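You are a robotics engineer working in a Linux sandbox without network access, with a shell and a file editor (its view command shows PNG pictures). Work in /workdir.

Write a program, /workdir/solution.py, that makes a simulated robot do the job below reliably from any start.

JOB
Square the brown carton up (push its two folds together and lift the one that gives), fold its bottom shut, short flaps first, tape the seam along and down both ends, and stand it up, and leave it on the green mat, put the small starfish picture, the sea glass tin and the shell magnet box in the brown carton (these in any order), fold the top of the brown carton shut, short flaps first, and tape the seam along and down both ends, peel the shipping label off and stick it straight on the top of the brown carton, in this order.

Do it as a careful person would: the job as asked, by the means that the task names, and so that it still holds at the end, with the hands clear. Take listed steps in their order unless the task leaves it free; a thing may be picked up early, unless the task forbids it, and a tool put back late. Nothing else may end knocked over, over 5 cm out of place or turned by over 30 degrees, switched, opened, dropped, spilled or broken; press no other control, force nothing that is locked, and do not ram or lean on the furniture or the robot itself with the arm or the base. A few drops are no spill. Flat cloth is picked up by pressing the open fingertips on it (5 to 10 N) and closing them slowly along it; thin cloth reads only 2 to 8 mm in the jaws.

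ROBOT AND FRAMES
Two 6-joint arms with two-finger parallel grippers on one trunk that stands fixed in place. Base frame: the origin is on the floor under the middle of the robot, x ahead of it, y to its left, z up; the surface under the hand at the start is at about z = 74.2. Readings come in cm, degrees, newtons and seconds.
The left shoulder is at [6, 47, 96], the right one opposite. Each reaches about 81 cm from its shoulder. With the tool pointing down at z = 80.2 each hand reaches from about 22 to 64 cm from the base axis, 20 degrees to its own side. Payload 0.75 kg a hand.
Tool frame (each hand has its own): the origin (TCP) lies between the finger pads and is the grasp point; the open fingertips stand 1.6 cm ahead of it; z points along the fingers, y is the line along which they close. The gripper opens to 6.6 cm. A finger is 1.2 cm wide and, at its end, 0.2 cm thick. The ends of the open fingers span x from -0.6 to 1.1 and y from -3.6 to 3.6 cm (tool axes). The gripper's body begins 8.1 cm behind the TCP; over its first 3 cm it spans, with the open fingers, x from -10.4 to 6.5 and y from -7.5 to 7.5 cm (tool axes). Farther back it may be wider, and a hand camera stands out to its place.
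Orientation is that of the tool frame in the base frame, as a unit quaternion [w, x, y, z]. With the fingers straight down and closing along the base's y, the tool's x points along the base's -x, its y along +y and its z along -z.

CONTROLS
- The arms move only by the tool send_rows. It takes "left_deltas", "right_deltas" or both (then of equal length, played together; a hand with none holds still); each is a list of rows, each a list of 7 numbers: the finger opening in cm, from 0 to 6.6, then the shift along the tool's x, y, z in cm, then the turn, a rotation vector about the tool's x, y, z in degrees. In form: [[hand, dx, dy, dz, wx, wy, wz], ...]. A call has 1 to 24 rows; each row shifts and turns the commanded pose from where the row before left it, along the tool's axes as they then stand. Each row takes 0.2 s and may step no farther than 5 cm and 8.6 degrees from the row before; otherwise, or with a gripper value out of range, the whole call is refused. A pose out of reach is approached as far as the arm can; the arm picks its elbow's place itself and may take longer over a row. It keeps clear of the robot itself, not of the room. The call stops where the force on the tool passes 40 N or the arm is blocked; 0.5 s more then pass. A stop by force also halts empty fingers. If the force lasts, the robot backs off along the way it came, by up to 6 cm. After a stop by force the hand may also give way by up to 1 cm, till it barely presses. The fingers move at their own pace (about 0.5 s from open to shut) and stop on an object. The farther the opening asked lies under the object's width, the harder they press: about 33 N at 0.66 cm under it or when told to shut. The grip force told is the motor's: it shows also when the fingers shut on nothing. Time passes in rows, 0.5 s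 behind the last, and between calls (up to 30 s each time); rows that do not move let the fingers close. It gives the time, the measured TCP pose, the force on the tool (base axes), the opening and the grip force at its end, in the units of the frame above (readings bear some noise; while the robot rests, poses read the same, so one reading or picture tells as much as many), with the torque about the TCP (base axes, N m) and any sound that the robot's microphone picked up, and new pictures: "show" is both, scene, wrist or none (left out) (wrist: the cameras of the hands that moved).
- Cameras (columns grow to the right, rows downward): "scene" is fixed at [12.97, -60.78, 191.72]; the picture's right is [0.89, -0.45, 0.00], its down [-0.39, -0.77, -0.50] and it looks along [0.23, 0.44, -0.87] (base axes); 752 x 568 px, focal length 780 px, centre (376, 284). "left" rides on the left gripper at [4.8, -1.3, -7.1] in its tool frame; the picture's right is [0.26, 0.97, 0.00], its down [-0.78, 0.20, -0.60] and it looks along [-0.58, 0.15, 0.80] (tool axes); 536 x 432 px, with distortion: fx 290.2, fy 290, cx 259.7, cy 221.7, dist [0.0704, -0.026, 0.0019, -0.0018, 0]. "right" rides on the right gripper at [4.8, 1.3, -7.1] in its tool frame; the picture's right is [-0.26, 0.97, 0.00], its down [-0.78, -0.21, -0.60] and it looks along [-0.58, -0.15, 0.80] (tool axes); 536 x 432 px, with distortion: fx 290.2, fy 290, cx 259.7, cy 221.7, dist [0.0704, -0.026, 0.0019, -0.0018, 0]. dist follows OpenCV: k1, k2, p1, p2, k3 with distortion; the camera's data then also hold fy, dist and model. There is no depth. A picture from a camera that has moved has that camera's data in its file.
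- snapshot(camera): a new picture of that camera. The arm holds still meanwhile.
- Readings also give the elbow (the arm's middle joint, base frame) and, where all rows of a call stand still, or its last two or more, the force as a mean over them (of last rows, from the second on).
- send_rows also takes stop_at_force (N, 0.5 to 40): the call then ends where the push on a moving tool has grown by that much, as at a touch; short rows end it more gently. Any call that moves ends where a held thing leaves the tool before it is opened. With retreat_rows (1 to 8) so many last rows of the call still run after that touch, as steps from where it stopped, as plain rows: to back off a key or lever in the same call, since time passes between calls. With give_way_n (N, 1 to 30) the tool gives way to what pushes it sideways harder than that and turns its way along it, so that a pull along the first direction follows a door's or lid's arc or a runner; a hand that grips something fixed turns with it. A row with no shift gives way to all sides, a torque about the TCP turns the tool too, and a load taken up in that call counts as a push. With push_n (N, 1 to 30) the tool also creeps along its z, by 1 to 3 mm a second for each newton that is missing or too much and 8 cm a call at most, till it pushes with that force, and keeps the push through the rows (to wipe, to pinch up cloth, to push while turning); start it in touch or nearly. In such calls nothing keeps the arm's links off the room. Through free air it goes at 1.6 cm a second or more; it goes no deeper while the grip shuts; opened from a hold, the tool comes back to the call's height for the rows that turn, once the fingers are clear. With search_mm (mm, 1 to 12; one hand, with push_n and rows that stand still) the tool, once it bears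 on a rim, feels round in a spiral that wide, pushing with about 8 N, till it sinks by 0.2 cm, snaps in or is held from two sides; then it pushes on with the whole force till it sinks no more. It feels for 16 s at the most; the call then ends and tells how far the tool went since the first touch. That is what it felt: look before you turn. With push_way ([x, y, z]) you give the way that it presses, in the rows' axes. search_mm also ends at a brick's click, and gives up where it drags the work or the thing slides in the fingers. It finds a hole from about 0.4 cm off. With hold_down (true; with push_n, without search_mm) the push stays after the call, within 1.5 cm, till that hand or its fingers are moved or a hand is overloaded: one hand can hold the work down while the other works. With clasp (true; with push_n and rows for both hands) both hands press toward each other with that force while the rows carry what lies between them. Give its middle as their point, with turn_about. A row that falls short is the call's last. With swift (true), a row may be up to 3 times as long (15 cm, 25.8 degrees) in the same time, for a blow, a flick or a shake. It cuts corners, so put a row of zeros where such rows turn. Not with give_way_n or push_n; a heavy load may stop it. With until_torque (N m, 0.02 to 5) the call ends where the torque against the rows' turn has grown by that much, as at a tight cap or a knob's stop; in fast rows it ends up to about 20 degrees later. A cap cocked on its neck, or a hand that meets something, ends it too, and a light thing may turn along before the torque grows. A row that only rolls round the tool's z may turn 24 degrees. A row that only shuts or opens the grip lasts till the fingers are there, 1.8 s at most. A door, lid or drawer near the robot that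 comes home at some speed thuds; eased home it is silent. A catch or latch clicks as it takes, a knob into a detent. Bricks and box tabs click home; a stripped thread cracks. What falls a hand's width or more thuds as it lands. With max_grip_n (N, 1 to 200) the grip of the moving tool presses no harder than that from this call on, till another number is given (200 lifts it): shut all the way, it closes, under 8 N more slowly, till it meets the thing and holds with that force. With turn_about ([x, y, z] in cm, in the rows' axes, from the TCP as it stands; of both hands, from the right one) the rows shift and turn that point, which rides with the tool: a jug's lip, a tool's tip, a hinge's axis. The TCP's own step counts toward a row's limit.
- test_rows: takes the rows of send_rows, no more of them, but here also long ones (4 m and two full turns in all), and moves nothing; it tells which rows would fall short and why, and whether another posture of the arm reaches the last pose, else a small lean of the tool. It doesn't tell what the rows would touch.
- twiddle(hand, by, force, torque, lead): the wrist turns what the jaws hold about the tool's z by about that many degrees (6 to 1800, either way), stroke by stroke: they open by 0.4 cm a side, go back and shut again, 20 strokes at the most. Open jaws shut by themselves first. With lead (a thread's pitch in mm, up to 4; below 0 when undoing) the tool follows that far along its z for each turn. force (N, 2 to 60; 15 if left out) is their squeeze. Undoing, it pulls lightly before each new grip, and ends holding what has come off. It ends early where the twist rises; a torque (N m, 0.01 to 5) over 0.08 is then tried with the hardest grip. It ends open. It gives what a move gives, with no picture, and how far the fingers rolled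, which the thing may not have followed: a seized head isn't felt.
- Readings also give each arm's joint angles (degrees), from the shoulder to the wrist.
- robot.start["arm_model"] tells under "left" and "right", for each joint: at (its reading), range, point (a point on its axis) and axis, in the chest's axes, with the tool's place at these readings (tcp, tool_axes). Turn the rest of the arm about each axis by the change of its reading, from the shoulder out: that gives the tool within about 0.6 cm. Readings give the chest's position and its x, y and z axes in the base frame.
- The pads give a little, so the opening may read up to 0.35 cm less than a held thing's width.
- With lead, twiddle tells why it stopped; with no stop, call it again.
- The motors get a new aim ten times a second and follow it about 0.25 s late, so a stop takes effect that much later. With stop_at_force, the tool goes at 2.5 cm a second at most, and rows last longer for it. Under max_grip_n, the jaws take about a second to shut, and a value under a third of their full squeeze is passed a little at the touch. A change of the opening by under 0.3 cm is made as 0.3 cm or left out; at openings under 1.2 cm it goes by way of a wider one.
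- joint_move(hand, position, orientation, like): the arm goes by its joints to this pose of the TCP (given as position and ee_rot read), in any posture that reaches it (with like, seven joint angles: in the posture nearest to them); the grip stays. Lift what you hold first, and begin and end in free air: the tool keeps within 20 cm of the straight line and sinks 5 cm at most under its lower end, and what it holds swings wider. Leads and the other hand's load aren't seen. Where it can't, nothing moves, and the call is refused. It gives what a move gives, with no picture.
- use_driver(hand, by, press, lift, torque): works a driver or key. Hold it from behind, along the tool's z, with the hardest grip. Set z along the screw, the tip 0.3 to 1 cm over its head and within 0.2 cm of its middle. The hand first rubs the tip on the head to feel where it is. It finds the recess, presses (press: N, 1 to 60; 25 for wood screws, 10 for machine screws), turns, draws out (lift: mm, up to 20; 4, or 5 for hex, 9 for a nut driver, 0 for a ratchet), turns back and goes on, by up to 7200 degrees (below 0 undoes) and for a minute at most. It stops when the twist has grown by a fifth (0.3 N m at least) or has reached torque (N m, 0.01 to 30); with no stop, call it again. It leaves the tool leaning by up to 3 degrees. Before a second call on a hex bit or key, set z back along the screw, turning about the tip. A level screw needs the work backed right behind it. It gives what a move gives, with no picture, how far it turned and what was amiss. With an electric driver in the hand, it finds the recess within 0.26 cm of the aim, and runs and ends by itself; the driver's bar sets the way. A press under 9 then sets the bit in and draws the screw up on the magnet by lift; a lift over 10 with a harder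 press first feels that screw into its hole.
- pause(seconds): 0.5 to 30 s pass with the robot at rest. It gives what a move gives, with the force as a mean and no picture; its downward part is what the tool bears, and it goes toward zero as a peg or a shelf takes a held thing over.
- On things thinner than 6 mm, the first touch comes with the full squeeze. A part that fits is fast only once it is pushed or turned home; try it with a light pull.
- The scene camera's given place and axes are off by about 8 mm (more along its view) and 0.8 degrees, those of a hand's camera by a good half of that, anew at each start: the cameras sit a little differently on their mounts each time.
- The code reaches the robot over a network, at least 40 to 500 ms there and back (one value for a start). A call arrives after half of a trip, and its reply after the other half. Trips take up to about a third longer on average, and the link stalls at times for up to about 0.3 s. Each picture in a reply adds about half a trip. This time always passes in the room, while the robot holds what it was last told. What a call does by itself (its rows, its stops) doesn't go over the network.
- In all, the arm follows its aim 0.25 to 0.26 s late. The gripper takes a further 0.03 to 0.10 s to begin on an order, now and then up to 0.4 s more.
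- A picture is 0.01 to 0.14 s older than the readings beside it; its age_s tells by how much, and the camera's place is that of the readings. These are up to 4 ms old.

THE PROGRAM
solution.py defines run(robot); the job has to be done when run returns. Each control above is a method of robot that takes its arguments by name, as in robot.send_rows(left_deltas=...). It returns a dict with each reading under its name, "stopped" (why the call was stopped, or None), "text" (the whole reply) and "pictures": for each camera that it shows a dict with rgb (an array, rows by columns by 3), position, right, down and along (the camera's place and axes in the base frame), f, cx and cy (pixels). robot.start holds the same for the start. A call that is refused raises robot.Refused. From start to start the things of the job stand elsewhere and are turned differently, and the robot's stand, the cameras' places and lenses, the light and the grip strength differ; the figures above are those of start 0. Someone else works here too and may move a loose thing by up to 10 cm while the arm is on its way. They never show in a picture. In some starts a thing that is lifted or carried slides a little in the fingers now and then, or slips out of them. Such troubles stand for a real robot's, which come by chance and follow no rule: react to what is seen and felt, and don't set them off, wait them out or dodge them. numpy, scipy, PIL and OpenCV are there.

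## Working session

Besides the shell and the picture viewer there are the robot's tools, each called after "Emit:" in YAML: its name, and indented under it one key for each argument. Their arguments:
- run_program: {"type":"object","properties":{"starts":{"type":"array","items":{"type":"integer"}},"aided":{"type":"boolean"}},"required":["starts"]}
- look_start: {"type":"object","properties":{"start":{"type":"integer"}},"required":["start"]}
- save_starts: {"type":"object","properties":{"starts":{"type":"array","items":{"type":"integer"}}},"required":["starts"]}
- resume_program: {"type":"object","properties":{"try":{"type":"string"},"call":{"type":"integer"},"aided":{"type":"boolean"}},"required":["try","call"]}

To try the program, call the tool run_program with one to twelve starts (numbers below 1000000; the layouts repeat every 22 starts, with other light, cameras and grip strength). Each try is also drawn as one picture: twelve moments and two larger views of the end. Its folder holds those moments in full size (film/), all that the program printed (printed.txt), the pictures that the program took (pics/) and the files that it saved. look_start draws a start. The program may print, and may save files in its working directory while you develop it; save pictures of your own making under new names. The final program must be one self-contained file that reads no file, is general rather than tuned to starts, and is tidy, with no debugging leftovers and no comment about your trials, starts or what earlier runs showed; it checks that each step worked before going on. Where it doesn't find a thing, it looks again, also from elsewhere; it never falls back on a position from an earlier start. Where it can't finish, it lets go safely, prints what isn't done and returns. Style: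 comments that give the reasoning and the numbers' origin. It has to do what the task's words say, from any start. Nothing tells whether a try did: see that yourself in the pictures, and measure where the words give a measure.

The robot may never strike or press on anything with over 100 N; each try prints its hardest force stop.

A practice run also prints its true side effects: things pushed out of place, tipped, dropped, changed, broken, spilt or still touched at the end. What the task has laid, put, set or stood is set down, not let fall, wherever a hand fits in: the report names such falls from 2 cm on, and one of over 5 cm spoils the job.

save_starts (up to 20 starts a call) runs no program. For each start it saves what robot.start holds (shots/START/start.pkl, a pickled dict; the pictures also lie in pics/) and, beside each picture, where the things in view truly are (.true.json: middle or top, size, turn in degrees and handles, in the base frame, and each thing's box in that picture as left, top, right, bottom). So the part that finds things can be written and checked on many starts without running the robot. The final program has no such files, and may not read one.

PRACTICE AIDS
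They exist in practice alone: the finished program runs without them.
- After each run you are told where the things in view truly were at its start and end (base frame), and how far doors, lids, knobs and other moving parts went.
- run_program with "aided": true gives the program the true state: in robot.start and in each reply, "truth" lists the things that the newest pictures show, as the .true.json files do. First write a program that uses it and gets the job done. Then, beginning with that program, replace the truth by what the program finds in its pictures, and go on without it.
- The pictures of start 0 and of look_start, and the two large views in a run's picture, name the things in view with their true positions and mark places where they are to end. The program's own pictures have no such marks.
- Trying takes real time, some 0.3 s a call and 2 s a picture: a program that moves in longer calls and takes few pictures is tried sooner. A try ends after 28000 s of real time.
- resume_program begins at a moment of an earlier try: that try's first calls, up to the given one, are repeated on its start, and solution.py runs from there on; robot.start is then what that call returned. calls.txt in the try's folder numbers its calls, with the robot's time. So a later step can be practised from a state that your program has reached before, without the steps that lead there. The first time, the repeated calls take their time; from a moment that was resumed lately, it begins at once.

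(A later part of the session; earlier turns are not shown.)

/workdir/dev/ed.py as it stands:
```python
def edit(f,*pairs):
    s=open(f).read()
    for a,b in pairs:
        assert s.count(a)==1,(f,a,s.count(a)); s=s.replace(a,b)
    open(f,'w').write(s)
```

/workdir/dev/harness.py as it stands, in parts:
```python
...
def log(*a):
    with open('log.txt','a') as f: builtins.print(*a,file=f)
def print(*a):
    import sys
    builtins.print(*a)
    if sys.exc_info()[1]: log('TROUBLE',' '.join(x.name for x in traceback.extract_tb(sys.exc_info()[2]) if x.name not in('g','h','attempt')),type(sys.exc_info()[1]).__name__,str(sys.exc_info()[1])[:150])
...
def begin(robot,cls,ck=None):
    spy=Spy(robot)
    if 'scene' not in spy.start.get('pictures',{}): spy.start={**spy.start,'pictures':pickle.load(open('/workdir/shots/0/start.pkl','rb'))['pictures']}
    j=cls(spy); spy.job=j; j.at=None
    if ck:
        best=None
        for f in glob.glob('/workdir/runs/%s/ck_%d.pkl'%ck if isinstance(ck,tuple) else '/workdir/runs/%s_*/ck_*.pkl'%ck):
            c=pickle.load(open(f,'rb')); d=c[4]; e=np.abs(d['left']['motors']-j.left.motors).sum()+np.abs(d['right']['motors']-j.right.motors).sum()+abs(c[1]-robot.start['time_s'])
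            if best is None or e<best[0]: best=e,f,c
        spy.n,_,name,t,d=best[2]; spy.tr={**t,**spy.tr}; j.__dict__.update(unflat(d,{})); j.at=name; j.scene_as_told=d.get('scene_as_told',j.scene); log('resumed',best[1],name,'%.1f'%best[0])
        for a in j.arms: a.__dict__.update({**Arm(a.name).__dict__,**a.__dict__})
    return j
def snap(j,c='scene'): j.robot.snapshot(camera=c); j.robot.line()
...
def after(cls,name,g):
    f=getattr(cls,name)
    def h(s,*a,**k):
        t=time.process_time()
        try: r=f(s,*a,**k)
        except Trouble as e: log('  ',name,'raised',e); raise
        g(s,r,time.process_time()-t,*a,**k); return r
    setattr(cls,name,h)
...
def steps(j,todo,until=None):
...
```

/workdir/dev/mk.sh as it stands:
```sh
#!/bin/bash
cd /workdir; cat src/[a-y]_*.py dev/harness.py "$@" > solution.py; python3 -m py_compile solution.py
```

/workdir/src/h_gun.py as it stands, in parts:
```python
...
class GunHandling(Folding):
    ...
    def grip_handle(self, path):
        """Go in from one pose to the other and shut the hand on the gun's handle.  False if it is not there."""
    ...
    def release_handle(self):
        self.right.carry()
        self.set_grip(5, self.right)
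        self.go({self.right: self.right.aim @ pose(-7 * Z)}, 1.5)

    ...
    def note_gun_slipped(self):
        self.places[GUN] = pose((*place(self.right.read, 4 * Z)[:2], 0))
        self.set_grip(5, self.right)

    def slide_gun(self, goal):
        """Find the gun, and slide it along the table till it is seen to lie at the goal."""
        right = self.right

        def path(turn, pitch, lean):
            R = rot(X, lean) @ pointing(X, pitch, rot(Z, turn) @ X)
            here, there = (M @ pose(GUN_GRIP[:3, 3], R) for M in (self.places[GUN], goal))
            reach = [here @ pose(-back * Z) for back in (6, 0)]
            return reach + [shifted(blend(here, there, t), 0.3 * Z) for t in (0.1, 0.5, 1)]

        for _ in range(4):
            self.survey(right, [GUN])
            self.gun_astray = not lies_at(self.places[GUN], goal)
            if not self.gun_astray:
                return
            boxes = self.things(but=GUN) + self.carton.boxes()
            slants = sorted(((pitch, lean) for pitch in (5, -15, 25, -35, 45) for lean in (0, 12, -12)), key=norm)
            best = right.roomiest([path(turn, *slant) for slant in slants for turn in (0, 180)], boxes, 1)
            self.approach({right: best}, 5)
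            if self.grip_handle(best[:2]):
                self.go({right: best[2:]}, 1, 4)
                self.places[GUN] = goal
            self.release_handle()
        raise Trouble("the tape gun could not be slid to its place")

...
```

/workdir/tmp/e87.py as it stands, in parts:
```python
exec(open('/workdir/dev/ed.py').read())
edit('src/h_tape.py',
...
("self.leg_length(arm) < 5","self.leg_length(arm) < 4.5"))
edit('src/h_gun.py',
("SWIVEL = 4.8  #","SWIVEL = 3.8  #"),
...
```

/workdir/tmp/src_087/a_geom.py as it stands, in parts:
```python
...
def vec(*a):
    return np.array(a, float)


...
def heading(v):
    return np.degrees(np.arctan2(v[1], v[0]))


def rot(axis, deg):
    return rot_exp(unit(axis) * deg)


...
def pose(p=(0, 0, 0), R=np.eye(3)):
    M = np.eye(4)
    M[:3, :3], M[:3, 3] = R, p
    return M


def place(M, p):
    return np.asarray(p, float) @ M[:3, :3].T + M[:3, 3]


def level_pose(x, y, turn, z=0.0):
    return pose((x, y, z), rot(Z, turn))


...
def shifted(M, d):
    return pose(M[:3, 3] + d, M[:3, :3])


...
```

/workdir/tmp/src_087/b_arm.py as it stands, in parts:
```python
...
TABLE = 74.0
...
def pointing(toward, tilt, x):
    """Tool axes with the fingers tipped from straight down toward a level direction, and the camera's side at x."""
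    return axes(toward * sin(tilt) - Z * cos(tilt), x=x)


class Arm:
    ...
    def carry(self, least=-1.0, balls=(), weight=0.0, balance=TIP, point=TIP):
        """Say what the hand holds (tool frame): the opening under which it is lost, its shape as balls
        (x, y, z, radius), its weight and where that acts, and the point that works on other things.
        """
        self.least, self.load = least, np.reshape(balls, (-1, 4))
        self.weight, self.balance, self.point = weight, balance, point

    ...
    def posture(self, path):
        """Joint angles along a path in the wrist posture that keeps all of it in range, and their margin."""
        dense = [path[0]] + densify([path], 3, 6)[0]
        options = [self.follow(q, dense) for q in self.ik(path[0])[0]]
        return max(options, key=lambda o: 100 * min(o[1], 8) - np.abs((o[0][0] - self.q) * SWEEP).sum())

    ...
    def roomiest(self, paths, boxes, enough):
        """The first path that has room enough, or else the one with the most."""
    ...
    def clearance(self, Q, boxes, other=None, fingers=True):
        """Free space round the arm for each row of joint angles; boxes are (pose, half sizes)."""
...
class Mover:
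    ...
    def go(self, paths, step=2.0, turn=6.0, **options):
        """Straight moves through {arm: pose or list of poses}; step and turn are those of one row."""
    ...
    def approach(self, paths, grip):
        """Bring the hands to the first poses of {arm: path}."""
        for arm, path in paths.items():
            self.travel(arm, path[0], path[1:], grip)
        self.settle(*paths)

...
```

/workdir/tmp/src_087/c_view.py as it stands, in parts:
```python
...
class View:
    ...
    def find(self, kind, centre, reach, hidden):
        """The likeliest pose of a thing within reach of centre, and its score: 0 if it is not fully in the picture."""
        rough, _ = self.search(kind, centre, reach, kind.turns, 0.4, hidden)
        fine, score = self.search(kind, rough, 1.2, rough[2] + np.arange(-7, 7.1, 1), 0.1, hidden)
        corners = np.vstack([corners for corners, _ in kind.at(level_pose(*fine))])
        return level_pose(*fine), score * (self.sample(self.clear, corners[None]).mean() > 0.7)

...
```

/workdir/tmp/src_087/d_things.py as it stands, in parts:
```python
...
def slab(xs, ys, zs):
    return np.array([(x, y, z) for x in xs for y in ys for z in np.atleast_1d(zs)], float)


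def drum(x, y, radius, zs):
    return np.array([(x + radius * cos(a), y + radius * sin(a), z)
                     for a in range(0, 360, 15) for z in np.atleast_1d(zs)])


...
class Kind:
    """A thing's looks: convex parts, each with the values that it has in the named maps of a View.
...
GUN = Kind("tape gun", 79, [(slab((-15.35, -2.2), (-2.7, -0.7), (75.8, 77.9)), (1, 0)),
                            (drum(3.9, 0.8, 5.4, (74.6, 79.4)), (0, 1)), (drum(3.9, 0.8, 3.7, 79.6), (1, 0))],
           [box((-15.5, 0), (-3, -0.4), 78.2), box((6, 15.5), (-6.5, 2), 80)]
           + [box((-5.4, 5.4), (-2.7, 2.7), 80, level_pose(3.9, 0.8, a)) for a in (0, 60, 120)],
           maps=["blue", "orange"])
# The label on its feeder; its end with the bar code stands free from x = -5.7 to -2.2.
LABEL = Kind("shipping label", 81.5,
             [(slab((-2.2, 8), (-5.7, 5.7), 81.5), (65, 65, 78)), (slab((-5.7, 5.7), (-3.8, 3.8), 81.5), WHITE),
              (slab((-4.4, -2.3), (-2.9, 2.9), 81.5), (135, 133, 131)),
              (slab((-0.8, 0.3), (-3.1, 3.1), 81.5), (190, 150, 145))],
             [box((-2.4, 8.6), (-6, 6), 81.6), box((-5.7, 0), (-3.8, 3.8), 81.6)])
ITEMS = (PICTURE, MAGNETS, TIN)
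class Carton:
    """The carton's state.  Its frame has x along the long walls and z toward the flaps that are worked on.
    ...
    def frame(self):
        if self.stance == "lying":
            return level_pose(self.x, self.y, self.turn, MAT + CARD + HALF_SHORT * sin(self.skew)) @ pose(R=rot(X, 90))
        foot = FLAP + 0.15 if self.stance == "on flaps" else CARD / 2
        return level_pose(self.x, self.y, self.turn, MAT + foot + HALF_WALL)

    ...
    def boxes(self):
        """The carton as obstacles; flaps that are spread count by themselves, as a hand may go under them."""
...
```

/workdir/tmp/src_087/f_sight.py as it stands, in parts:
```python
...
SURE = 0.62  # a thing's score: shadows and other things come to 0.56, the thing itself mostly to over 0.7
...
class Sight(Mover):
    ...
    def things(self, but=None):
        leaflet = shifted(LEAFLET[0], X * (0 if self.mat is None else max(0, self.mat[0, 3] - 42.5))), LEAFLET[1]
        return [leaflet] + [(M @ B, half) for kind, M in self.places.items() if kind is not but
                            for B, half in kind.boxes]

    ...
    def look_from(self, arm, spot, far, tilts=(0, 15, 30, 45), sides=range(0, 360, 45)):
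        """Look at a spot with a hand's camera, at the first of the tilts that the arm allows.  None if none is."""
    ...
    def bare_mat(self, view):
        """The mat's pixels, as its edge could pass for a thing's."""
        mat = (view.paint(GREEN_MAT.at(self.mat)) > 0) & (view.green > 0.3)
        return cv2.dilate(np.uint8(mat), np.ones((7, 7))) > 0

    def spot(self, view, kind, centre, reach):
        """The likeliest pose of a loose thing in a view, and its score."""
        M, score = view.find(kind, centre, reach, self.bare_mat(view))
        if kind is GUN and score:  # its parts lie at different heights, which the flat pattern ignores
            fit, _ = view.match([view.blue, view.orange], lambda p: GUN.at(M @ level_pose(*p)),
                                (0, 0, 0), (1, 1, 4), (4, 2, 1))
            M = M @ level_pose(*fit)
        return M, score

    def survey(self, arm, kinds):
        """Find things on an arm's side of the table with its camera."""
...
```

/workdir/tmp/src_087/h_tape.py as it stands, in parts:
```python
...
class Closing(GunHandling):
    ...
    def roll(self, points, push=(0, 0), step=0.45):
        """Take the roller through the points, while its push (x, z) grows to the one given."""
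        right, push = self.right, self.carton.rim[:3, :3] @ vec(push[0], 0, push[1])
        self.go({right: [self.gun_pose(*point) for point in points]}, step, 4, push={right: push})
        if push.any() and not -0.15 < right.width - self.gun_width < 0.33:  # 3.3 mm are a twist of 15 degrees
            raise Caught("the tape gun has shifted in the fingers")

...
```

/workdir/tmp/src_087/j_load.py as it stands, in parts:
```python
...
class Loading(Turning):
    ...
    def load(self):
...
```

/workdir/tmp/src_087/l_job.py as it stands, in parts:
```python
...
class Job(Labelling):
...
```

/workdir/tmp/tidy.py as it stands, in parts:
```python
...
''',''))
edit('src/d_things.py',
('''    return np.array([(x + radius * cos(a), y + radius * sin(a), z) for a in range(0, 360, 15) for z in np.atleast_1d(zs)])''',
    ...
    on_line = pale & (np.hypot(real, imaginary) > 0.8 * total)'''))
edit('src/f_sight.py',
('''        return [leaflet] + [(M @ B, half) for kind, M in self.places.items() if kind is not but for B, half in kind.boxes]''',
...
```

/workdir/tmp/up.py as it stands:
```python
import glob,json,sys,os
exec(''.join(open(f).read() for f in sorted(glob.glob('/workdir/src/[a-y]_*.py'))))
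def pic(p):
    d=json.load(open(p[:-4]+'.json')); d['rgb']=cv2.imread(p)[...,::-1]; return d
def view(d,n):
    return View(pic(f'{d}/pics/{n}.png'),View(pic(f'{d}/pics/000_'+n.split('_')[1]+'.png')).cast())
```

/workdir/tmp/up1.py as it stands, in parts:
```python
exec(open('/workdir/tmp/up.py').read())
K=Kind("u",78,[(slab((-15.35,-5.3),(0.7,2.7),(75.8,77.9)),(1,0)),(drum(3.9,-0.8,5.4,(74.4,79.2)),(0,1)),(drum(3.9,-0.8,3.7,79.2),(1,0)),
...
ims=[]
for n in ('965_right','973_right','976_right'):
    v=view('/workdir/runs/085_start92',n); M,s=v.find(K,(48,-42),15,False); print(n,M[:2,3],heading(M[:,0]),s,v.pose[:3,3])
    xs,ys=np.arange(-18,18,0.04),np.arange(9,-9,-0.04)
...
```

```bash
cd /workdir && cat > tmp/e88.py <<'E'
exec(open('/workdir/dev/ed.py').read())
edit('src/d_things.py',
('''           maps=["blue", "orange"])
''','''           maps=["blue", "orange"])
# Turned over about x, as it may land when it slips: its side plate then hides most of the roll.
UPTURNED_GUN = Kind("tape gun", 78, [(slab((-15.35, -4.3), (0.7, 2.7), 77.9), (1, 0)),
                                     (drum(3.9, -0.8, 5.4, 79.2), (0, 1)), (drum(3.9, -0.8, 3.7, 79.2), (1, 0)),
                                     (np.vstack([slab((-4.3, 7), (-2.1, 3.5), 79.8), (15, 5.3, 79.8)]), (0, 0))],
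                    maps=["blue", "orange"])
'''))
edit('src/h_gun.py',
('''    def slide_gun(self, goal):
''','''    def turn_gun_over(self, upturned):
        """Lifted by the end of its handle, the gun swivels in the fingers till it hangs from them, 28 cm long.

        It is spun half round, stood on its nose and let down on its other side, as far out as the arm can do that.
        """
        right, nose = self.right, level_pose(52, -46, -10, TABLE)

        def path(side, pitch, way):
            def pads_at(point, turn, pitch=0):
                return pose(point, rot(Z, turn) @ pointing(X, pitch, side * X)) @ pose(-0.9 * Z)

            first, last = heading(upturned[:, 0]), heading(nose[:, 0]) + 180
            grip = pads_at(place(upturned, (-12.5, 1.7, 76.9)), first, pitch)
            hanging = np.linspace(place(upturned, (-2, 1.7, TABLE + 31)), place(nose, (0, 0, 31)), 5)
            turns = first + np.linspace(0, (last - first) % (360 * way), 5)
            down = [pads_at(place(nose, rot(Y, -a) @ (2.9, 0, 28)), last, a / 5) for a in range(0, 91, 15)]
            return [grip @ pose(-6 * Z), grip] + list(map(pads_at, hanging, turns)) + down

        paths = [path(side, pitch, way) for pitch in (5, -15, 25, -35) for side in (1, -1) for way in (1, -1)]
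        best = right.roomiest(paths, self.things(but=GUN) + self.carton.boxes(), 1)
        self.approach({right: best}, 5)
        try:
            if self.grip_handle(best[:2]):
                self.go({right: best[2:]}, 1.2)
                self.places[GUN] = nose @ pose((-15, 0, -TABLE))
        finally:
            self.release_handle()

    def find_gun(self):
        """If it is nowhere to be seen the right way up, look for it upturned."""
        for _ in range(3):
            with contextlib.suppress(Trouble):
                return self.survey(self.right, [GUN])
            self.places[UPTURNED_GUN] = self.places[GUN]
            try:
                self.survey(self.right, [UPTURNED_GUN])
            finally:
                self.places[GUN] = self.places.pop(UPTURNED_GUN)
            self.turn_gun_over(self.places[GUN])
        self.survey(self.right, [GUN])

    def slide_gun(self, goal):
'''),
("""            self.survey(right, [GUN])
            self.gun_astray""","""            self.find_gun()
            self.gun_astray"""))
E
python3 tmp/e88.py; awk 'length>120' src/*.py
cat > tmp/up2.py <<'E'
exec(open('/workdir/tmp/up.py').read())
import pickle,time
class R:
    start=pickle.load(open('/workdir/shots/0/start.pkl','rb'))
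j=Job(R()); j.mat=level_pose(47.8,-6.5,0); j.carton=Carton('on flaps',44,-8,-46,90,(90,)*4)
class Done(Exception): pass
def ap(paths,grip):
    p=paths[j.right]; Q,m=j.right.posture(p); b=j.things(but=GUN)+j.carton.boxes(); c=j.right.clearance(Q,b,fingers=False)
    print('margin %.1f clear %.1f at %.2f  j5 %.0f'%(m,c.min(),c.argmin()/len(c),np.abs(Q[:,4]).min()),np.round(Q[0]),np.round(Q[-1])); raise Done
j.approach=ap; j.right.grip=5
for x,y,t in [(39.5,-42,-28),(46,-42,-10),(55,-45,10),(50,-36,-50),(42,-50,40),(45,-45,90),(45,-45,-90),(45,-42,170),(58,-50,-30),(52,-30,-70)]:
    t0=time.time(); print((x,y,t),end=' ')
    try: j.turn_gun_over(level_pose(x,y,t))
    except Done: pass
print(time.time()-t0)
for d,n in [('085_start92',n) for n in('965_right','973_right','976_right','979_right','982_right')]+[('087_start103','393_right'),('087_start103','313_right'),('087_start104','099_right')]:
    v=view('/workdir/runs/'+d,n); print(n,*['%.2f'%v.find(K,(48,-42),25,False)[1] for K in(GUN,UPTURNED_GUN)])
E
python3 tmp/up2.py
```

```text
(39.5, -42, -28) margin 24.1 clear 3.6 at 0.05  j5 25 [  32.   -2.  140.   -7.   39. -114.] [ 11.  13. 142.   9.  42.  13.]
(46, -42, -10) margin 15.4 clear 5.4 at 0.99  j5 26 [  20.    2.  136.   -4.   38. -147.] [ 11.  13. 142.   9.  42.  13.]
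(55, -45, 10) margin 5.6 clear 2.6 at 0.98  j5 32 [  2.  12. 121.   1.  42.  -9.] [  11.   13.  142.    9.   42. -167.]
(50, -36, -50) margin 24.1 clear 1.5 at 0.04  j5 42 [  12.   38.   86.   31.   76. -131.] [ 11.  13. 142.   9.  42.  13.]
(42, -50, 40) margin 24.1 clear 5.4 at 0.98  j5 27 [-26.   0. 138.   7.  40. 109.] [ 11.  13. 142.   9.  42.  13.]
(45, -45, 90) margin 24.1 clear 5.4 at 0.98  j5 42 [-19.  20. 108.   6.  54.  67.] [ 11.  13. 142.   9.  42.  13.]
(45, -45, -90) margin 5.6 clear 2.4 at 0.00  j5 42 [ 22.  27.  96.  -5.  59. 115.] [  11.   13.  142.    9.   42. -167.]
(45, -42, 170) margin 22.2 clear 4.8 at 0.08  j5 42 [ 1. 44. 66.  1. 76. 11.] [ 11.  13. 142.   9.  42.  13.]
(58, -50, -30) margin 6.9 clear 5.4 at 0.98  j5 40 [   8.   21.  106.   -4.   49. -139.] [ 11.  13. 142.   9.  42.  13.]
(52, -30, -70) margin 5.6 clear -2.7 at 0.03  j5 42 [17. 43. 77. 38. 68. 69.] [  11.   13.  142.    9.   42. -167.]
0.4897792339324951
965_right 0.43 0.95
973_right 0.30 0.72
976_right 0.43 0.94
979_right 0.33 0.64
982_right 0.38 0.90
393_right 0.84 0.55
313_right 0.80 0.00
099_right 0.97 0.55
```

```bash
cd /workdir && cat > tmp/e89.py <<'E'
exec(open('/workdir/dev/ed.py').read())
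edit('src/h_gun.py',
('''                self.go({right: best[2:]}, 1.2)
''','''                right.carry(1.5)
                self.go({right: best[2:]}, 1.2)
'''),
("self.places[UPTURNED_GUN] = self.places[GUN]\n","self.places[UPTURNED_GUN] = self.places.get(GUN, self.gun_home)\n"))
edit('src/f_sight.py',
('''        if kind is GUN and score:  # its''','''        if kind is GUN and score < SURE and view.find(UPTURNED_GUN, centre, reach, self.bare_mat(view))[1] > SURE:
            return M, 0  # either side of it scores about 0.5 as the other
        if kind is GUN and score:  # its'''))
E
python3 tmp/e89.py; awk 'length>120' src/*.py
cat > dev/y2.py <<'E'
def run(robot):
    j=begin(robot,Job,None); r=j.right; rng=np.random.default_rng(int(abs(robot.start['left_position'][0])*1000))
    def truth(tag):
        g=j.robot.tr.get('blue tape gun'); log('   TRUTH',tag,g and {k:g[k] for k in g if k in('centre','yaw','tilt','handles')})
    after(Closing,'find_gun',lambda j,*a:truth('found'))
    after(Sight,'survey',lambda j,r,t,arm,kinds:truth('survey'))
    def first():
        j.survey(r,[GUN]); j.gun_home=j.places[GUN]; f=j.release_handle
        def rel():
            del j.release_handle
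            snap(j); P=r.aim; d=vec(rng.uniform(3,16),rng.uniform(-5,5),0.2); a=rng.uniform(-45,25)
            try: j.go({r:pose(P[:3,3]+d,rot(Z,a)@P[:3,:3])},1,3)
            except Trouble as e: log('no drag',e)
            f()
        j.release_handle=rel
        j.turn_gun_over(j.places[GUN]@pose((0,-3.4,0))); j.note_gun_slipped(); j.places[GUN]=shifted(j.places[GUN],10*X); snap(j)
    steps(j,[('start',j.get_ready),('first',first),('clear',j.clear_up)])
    j.look_from(r,place(j.gun_home,(0,0,77)),40); truth('end'); log(j.gun_home[:2,3],heading(j.gun_home[:,0]))
E
sed -n 175,200p dev/harness.py | cut -c1-200; dev/mk.sh dev/y2.py
```

```text
(no output)
```

```bash
cd /workdir && sed -i "s#^def run(robot):#def run(robot):\n    open('/workdir/dev/guns.json').read()#" dev/y2.py && dev/mk.sh dev/y2.py && tail -22 solution.py | head -4
```

```text
            if not j.attempt(n,f): log('GAVE UP',n); break
        else: ckpt(j,'end')
    except Exception: log(''.join(traceback.format_exc().splitlines(True)[-7:]))
def run(robot):
```

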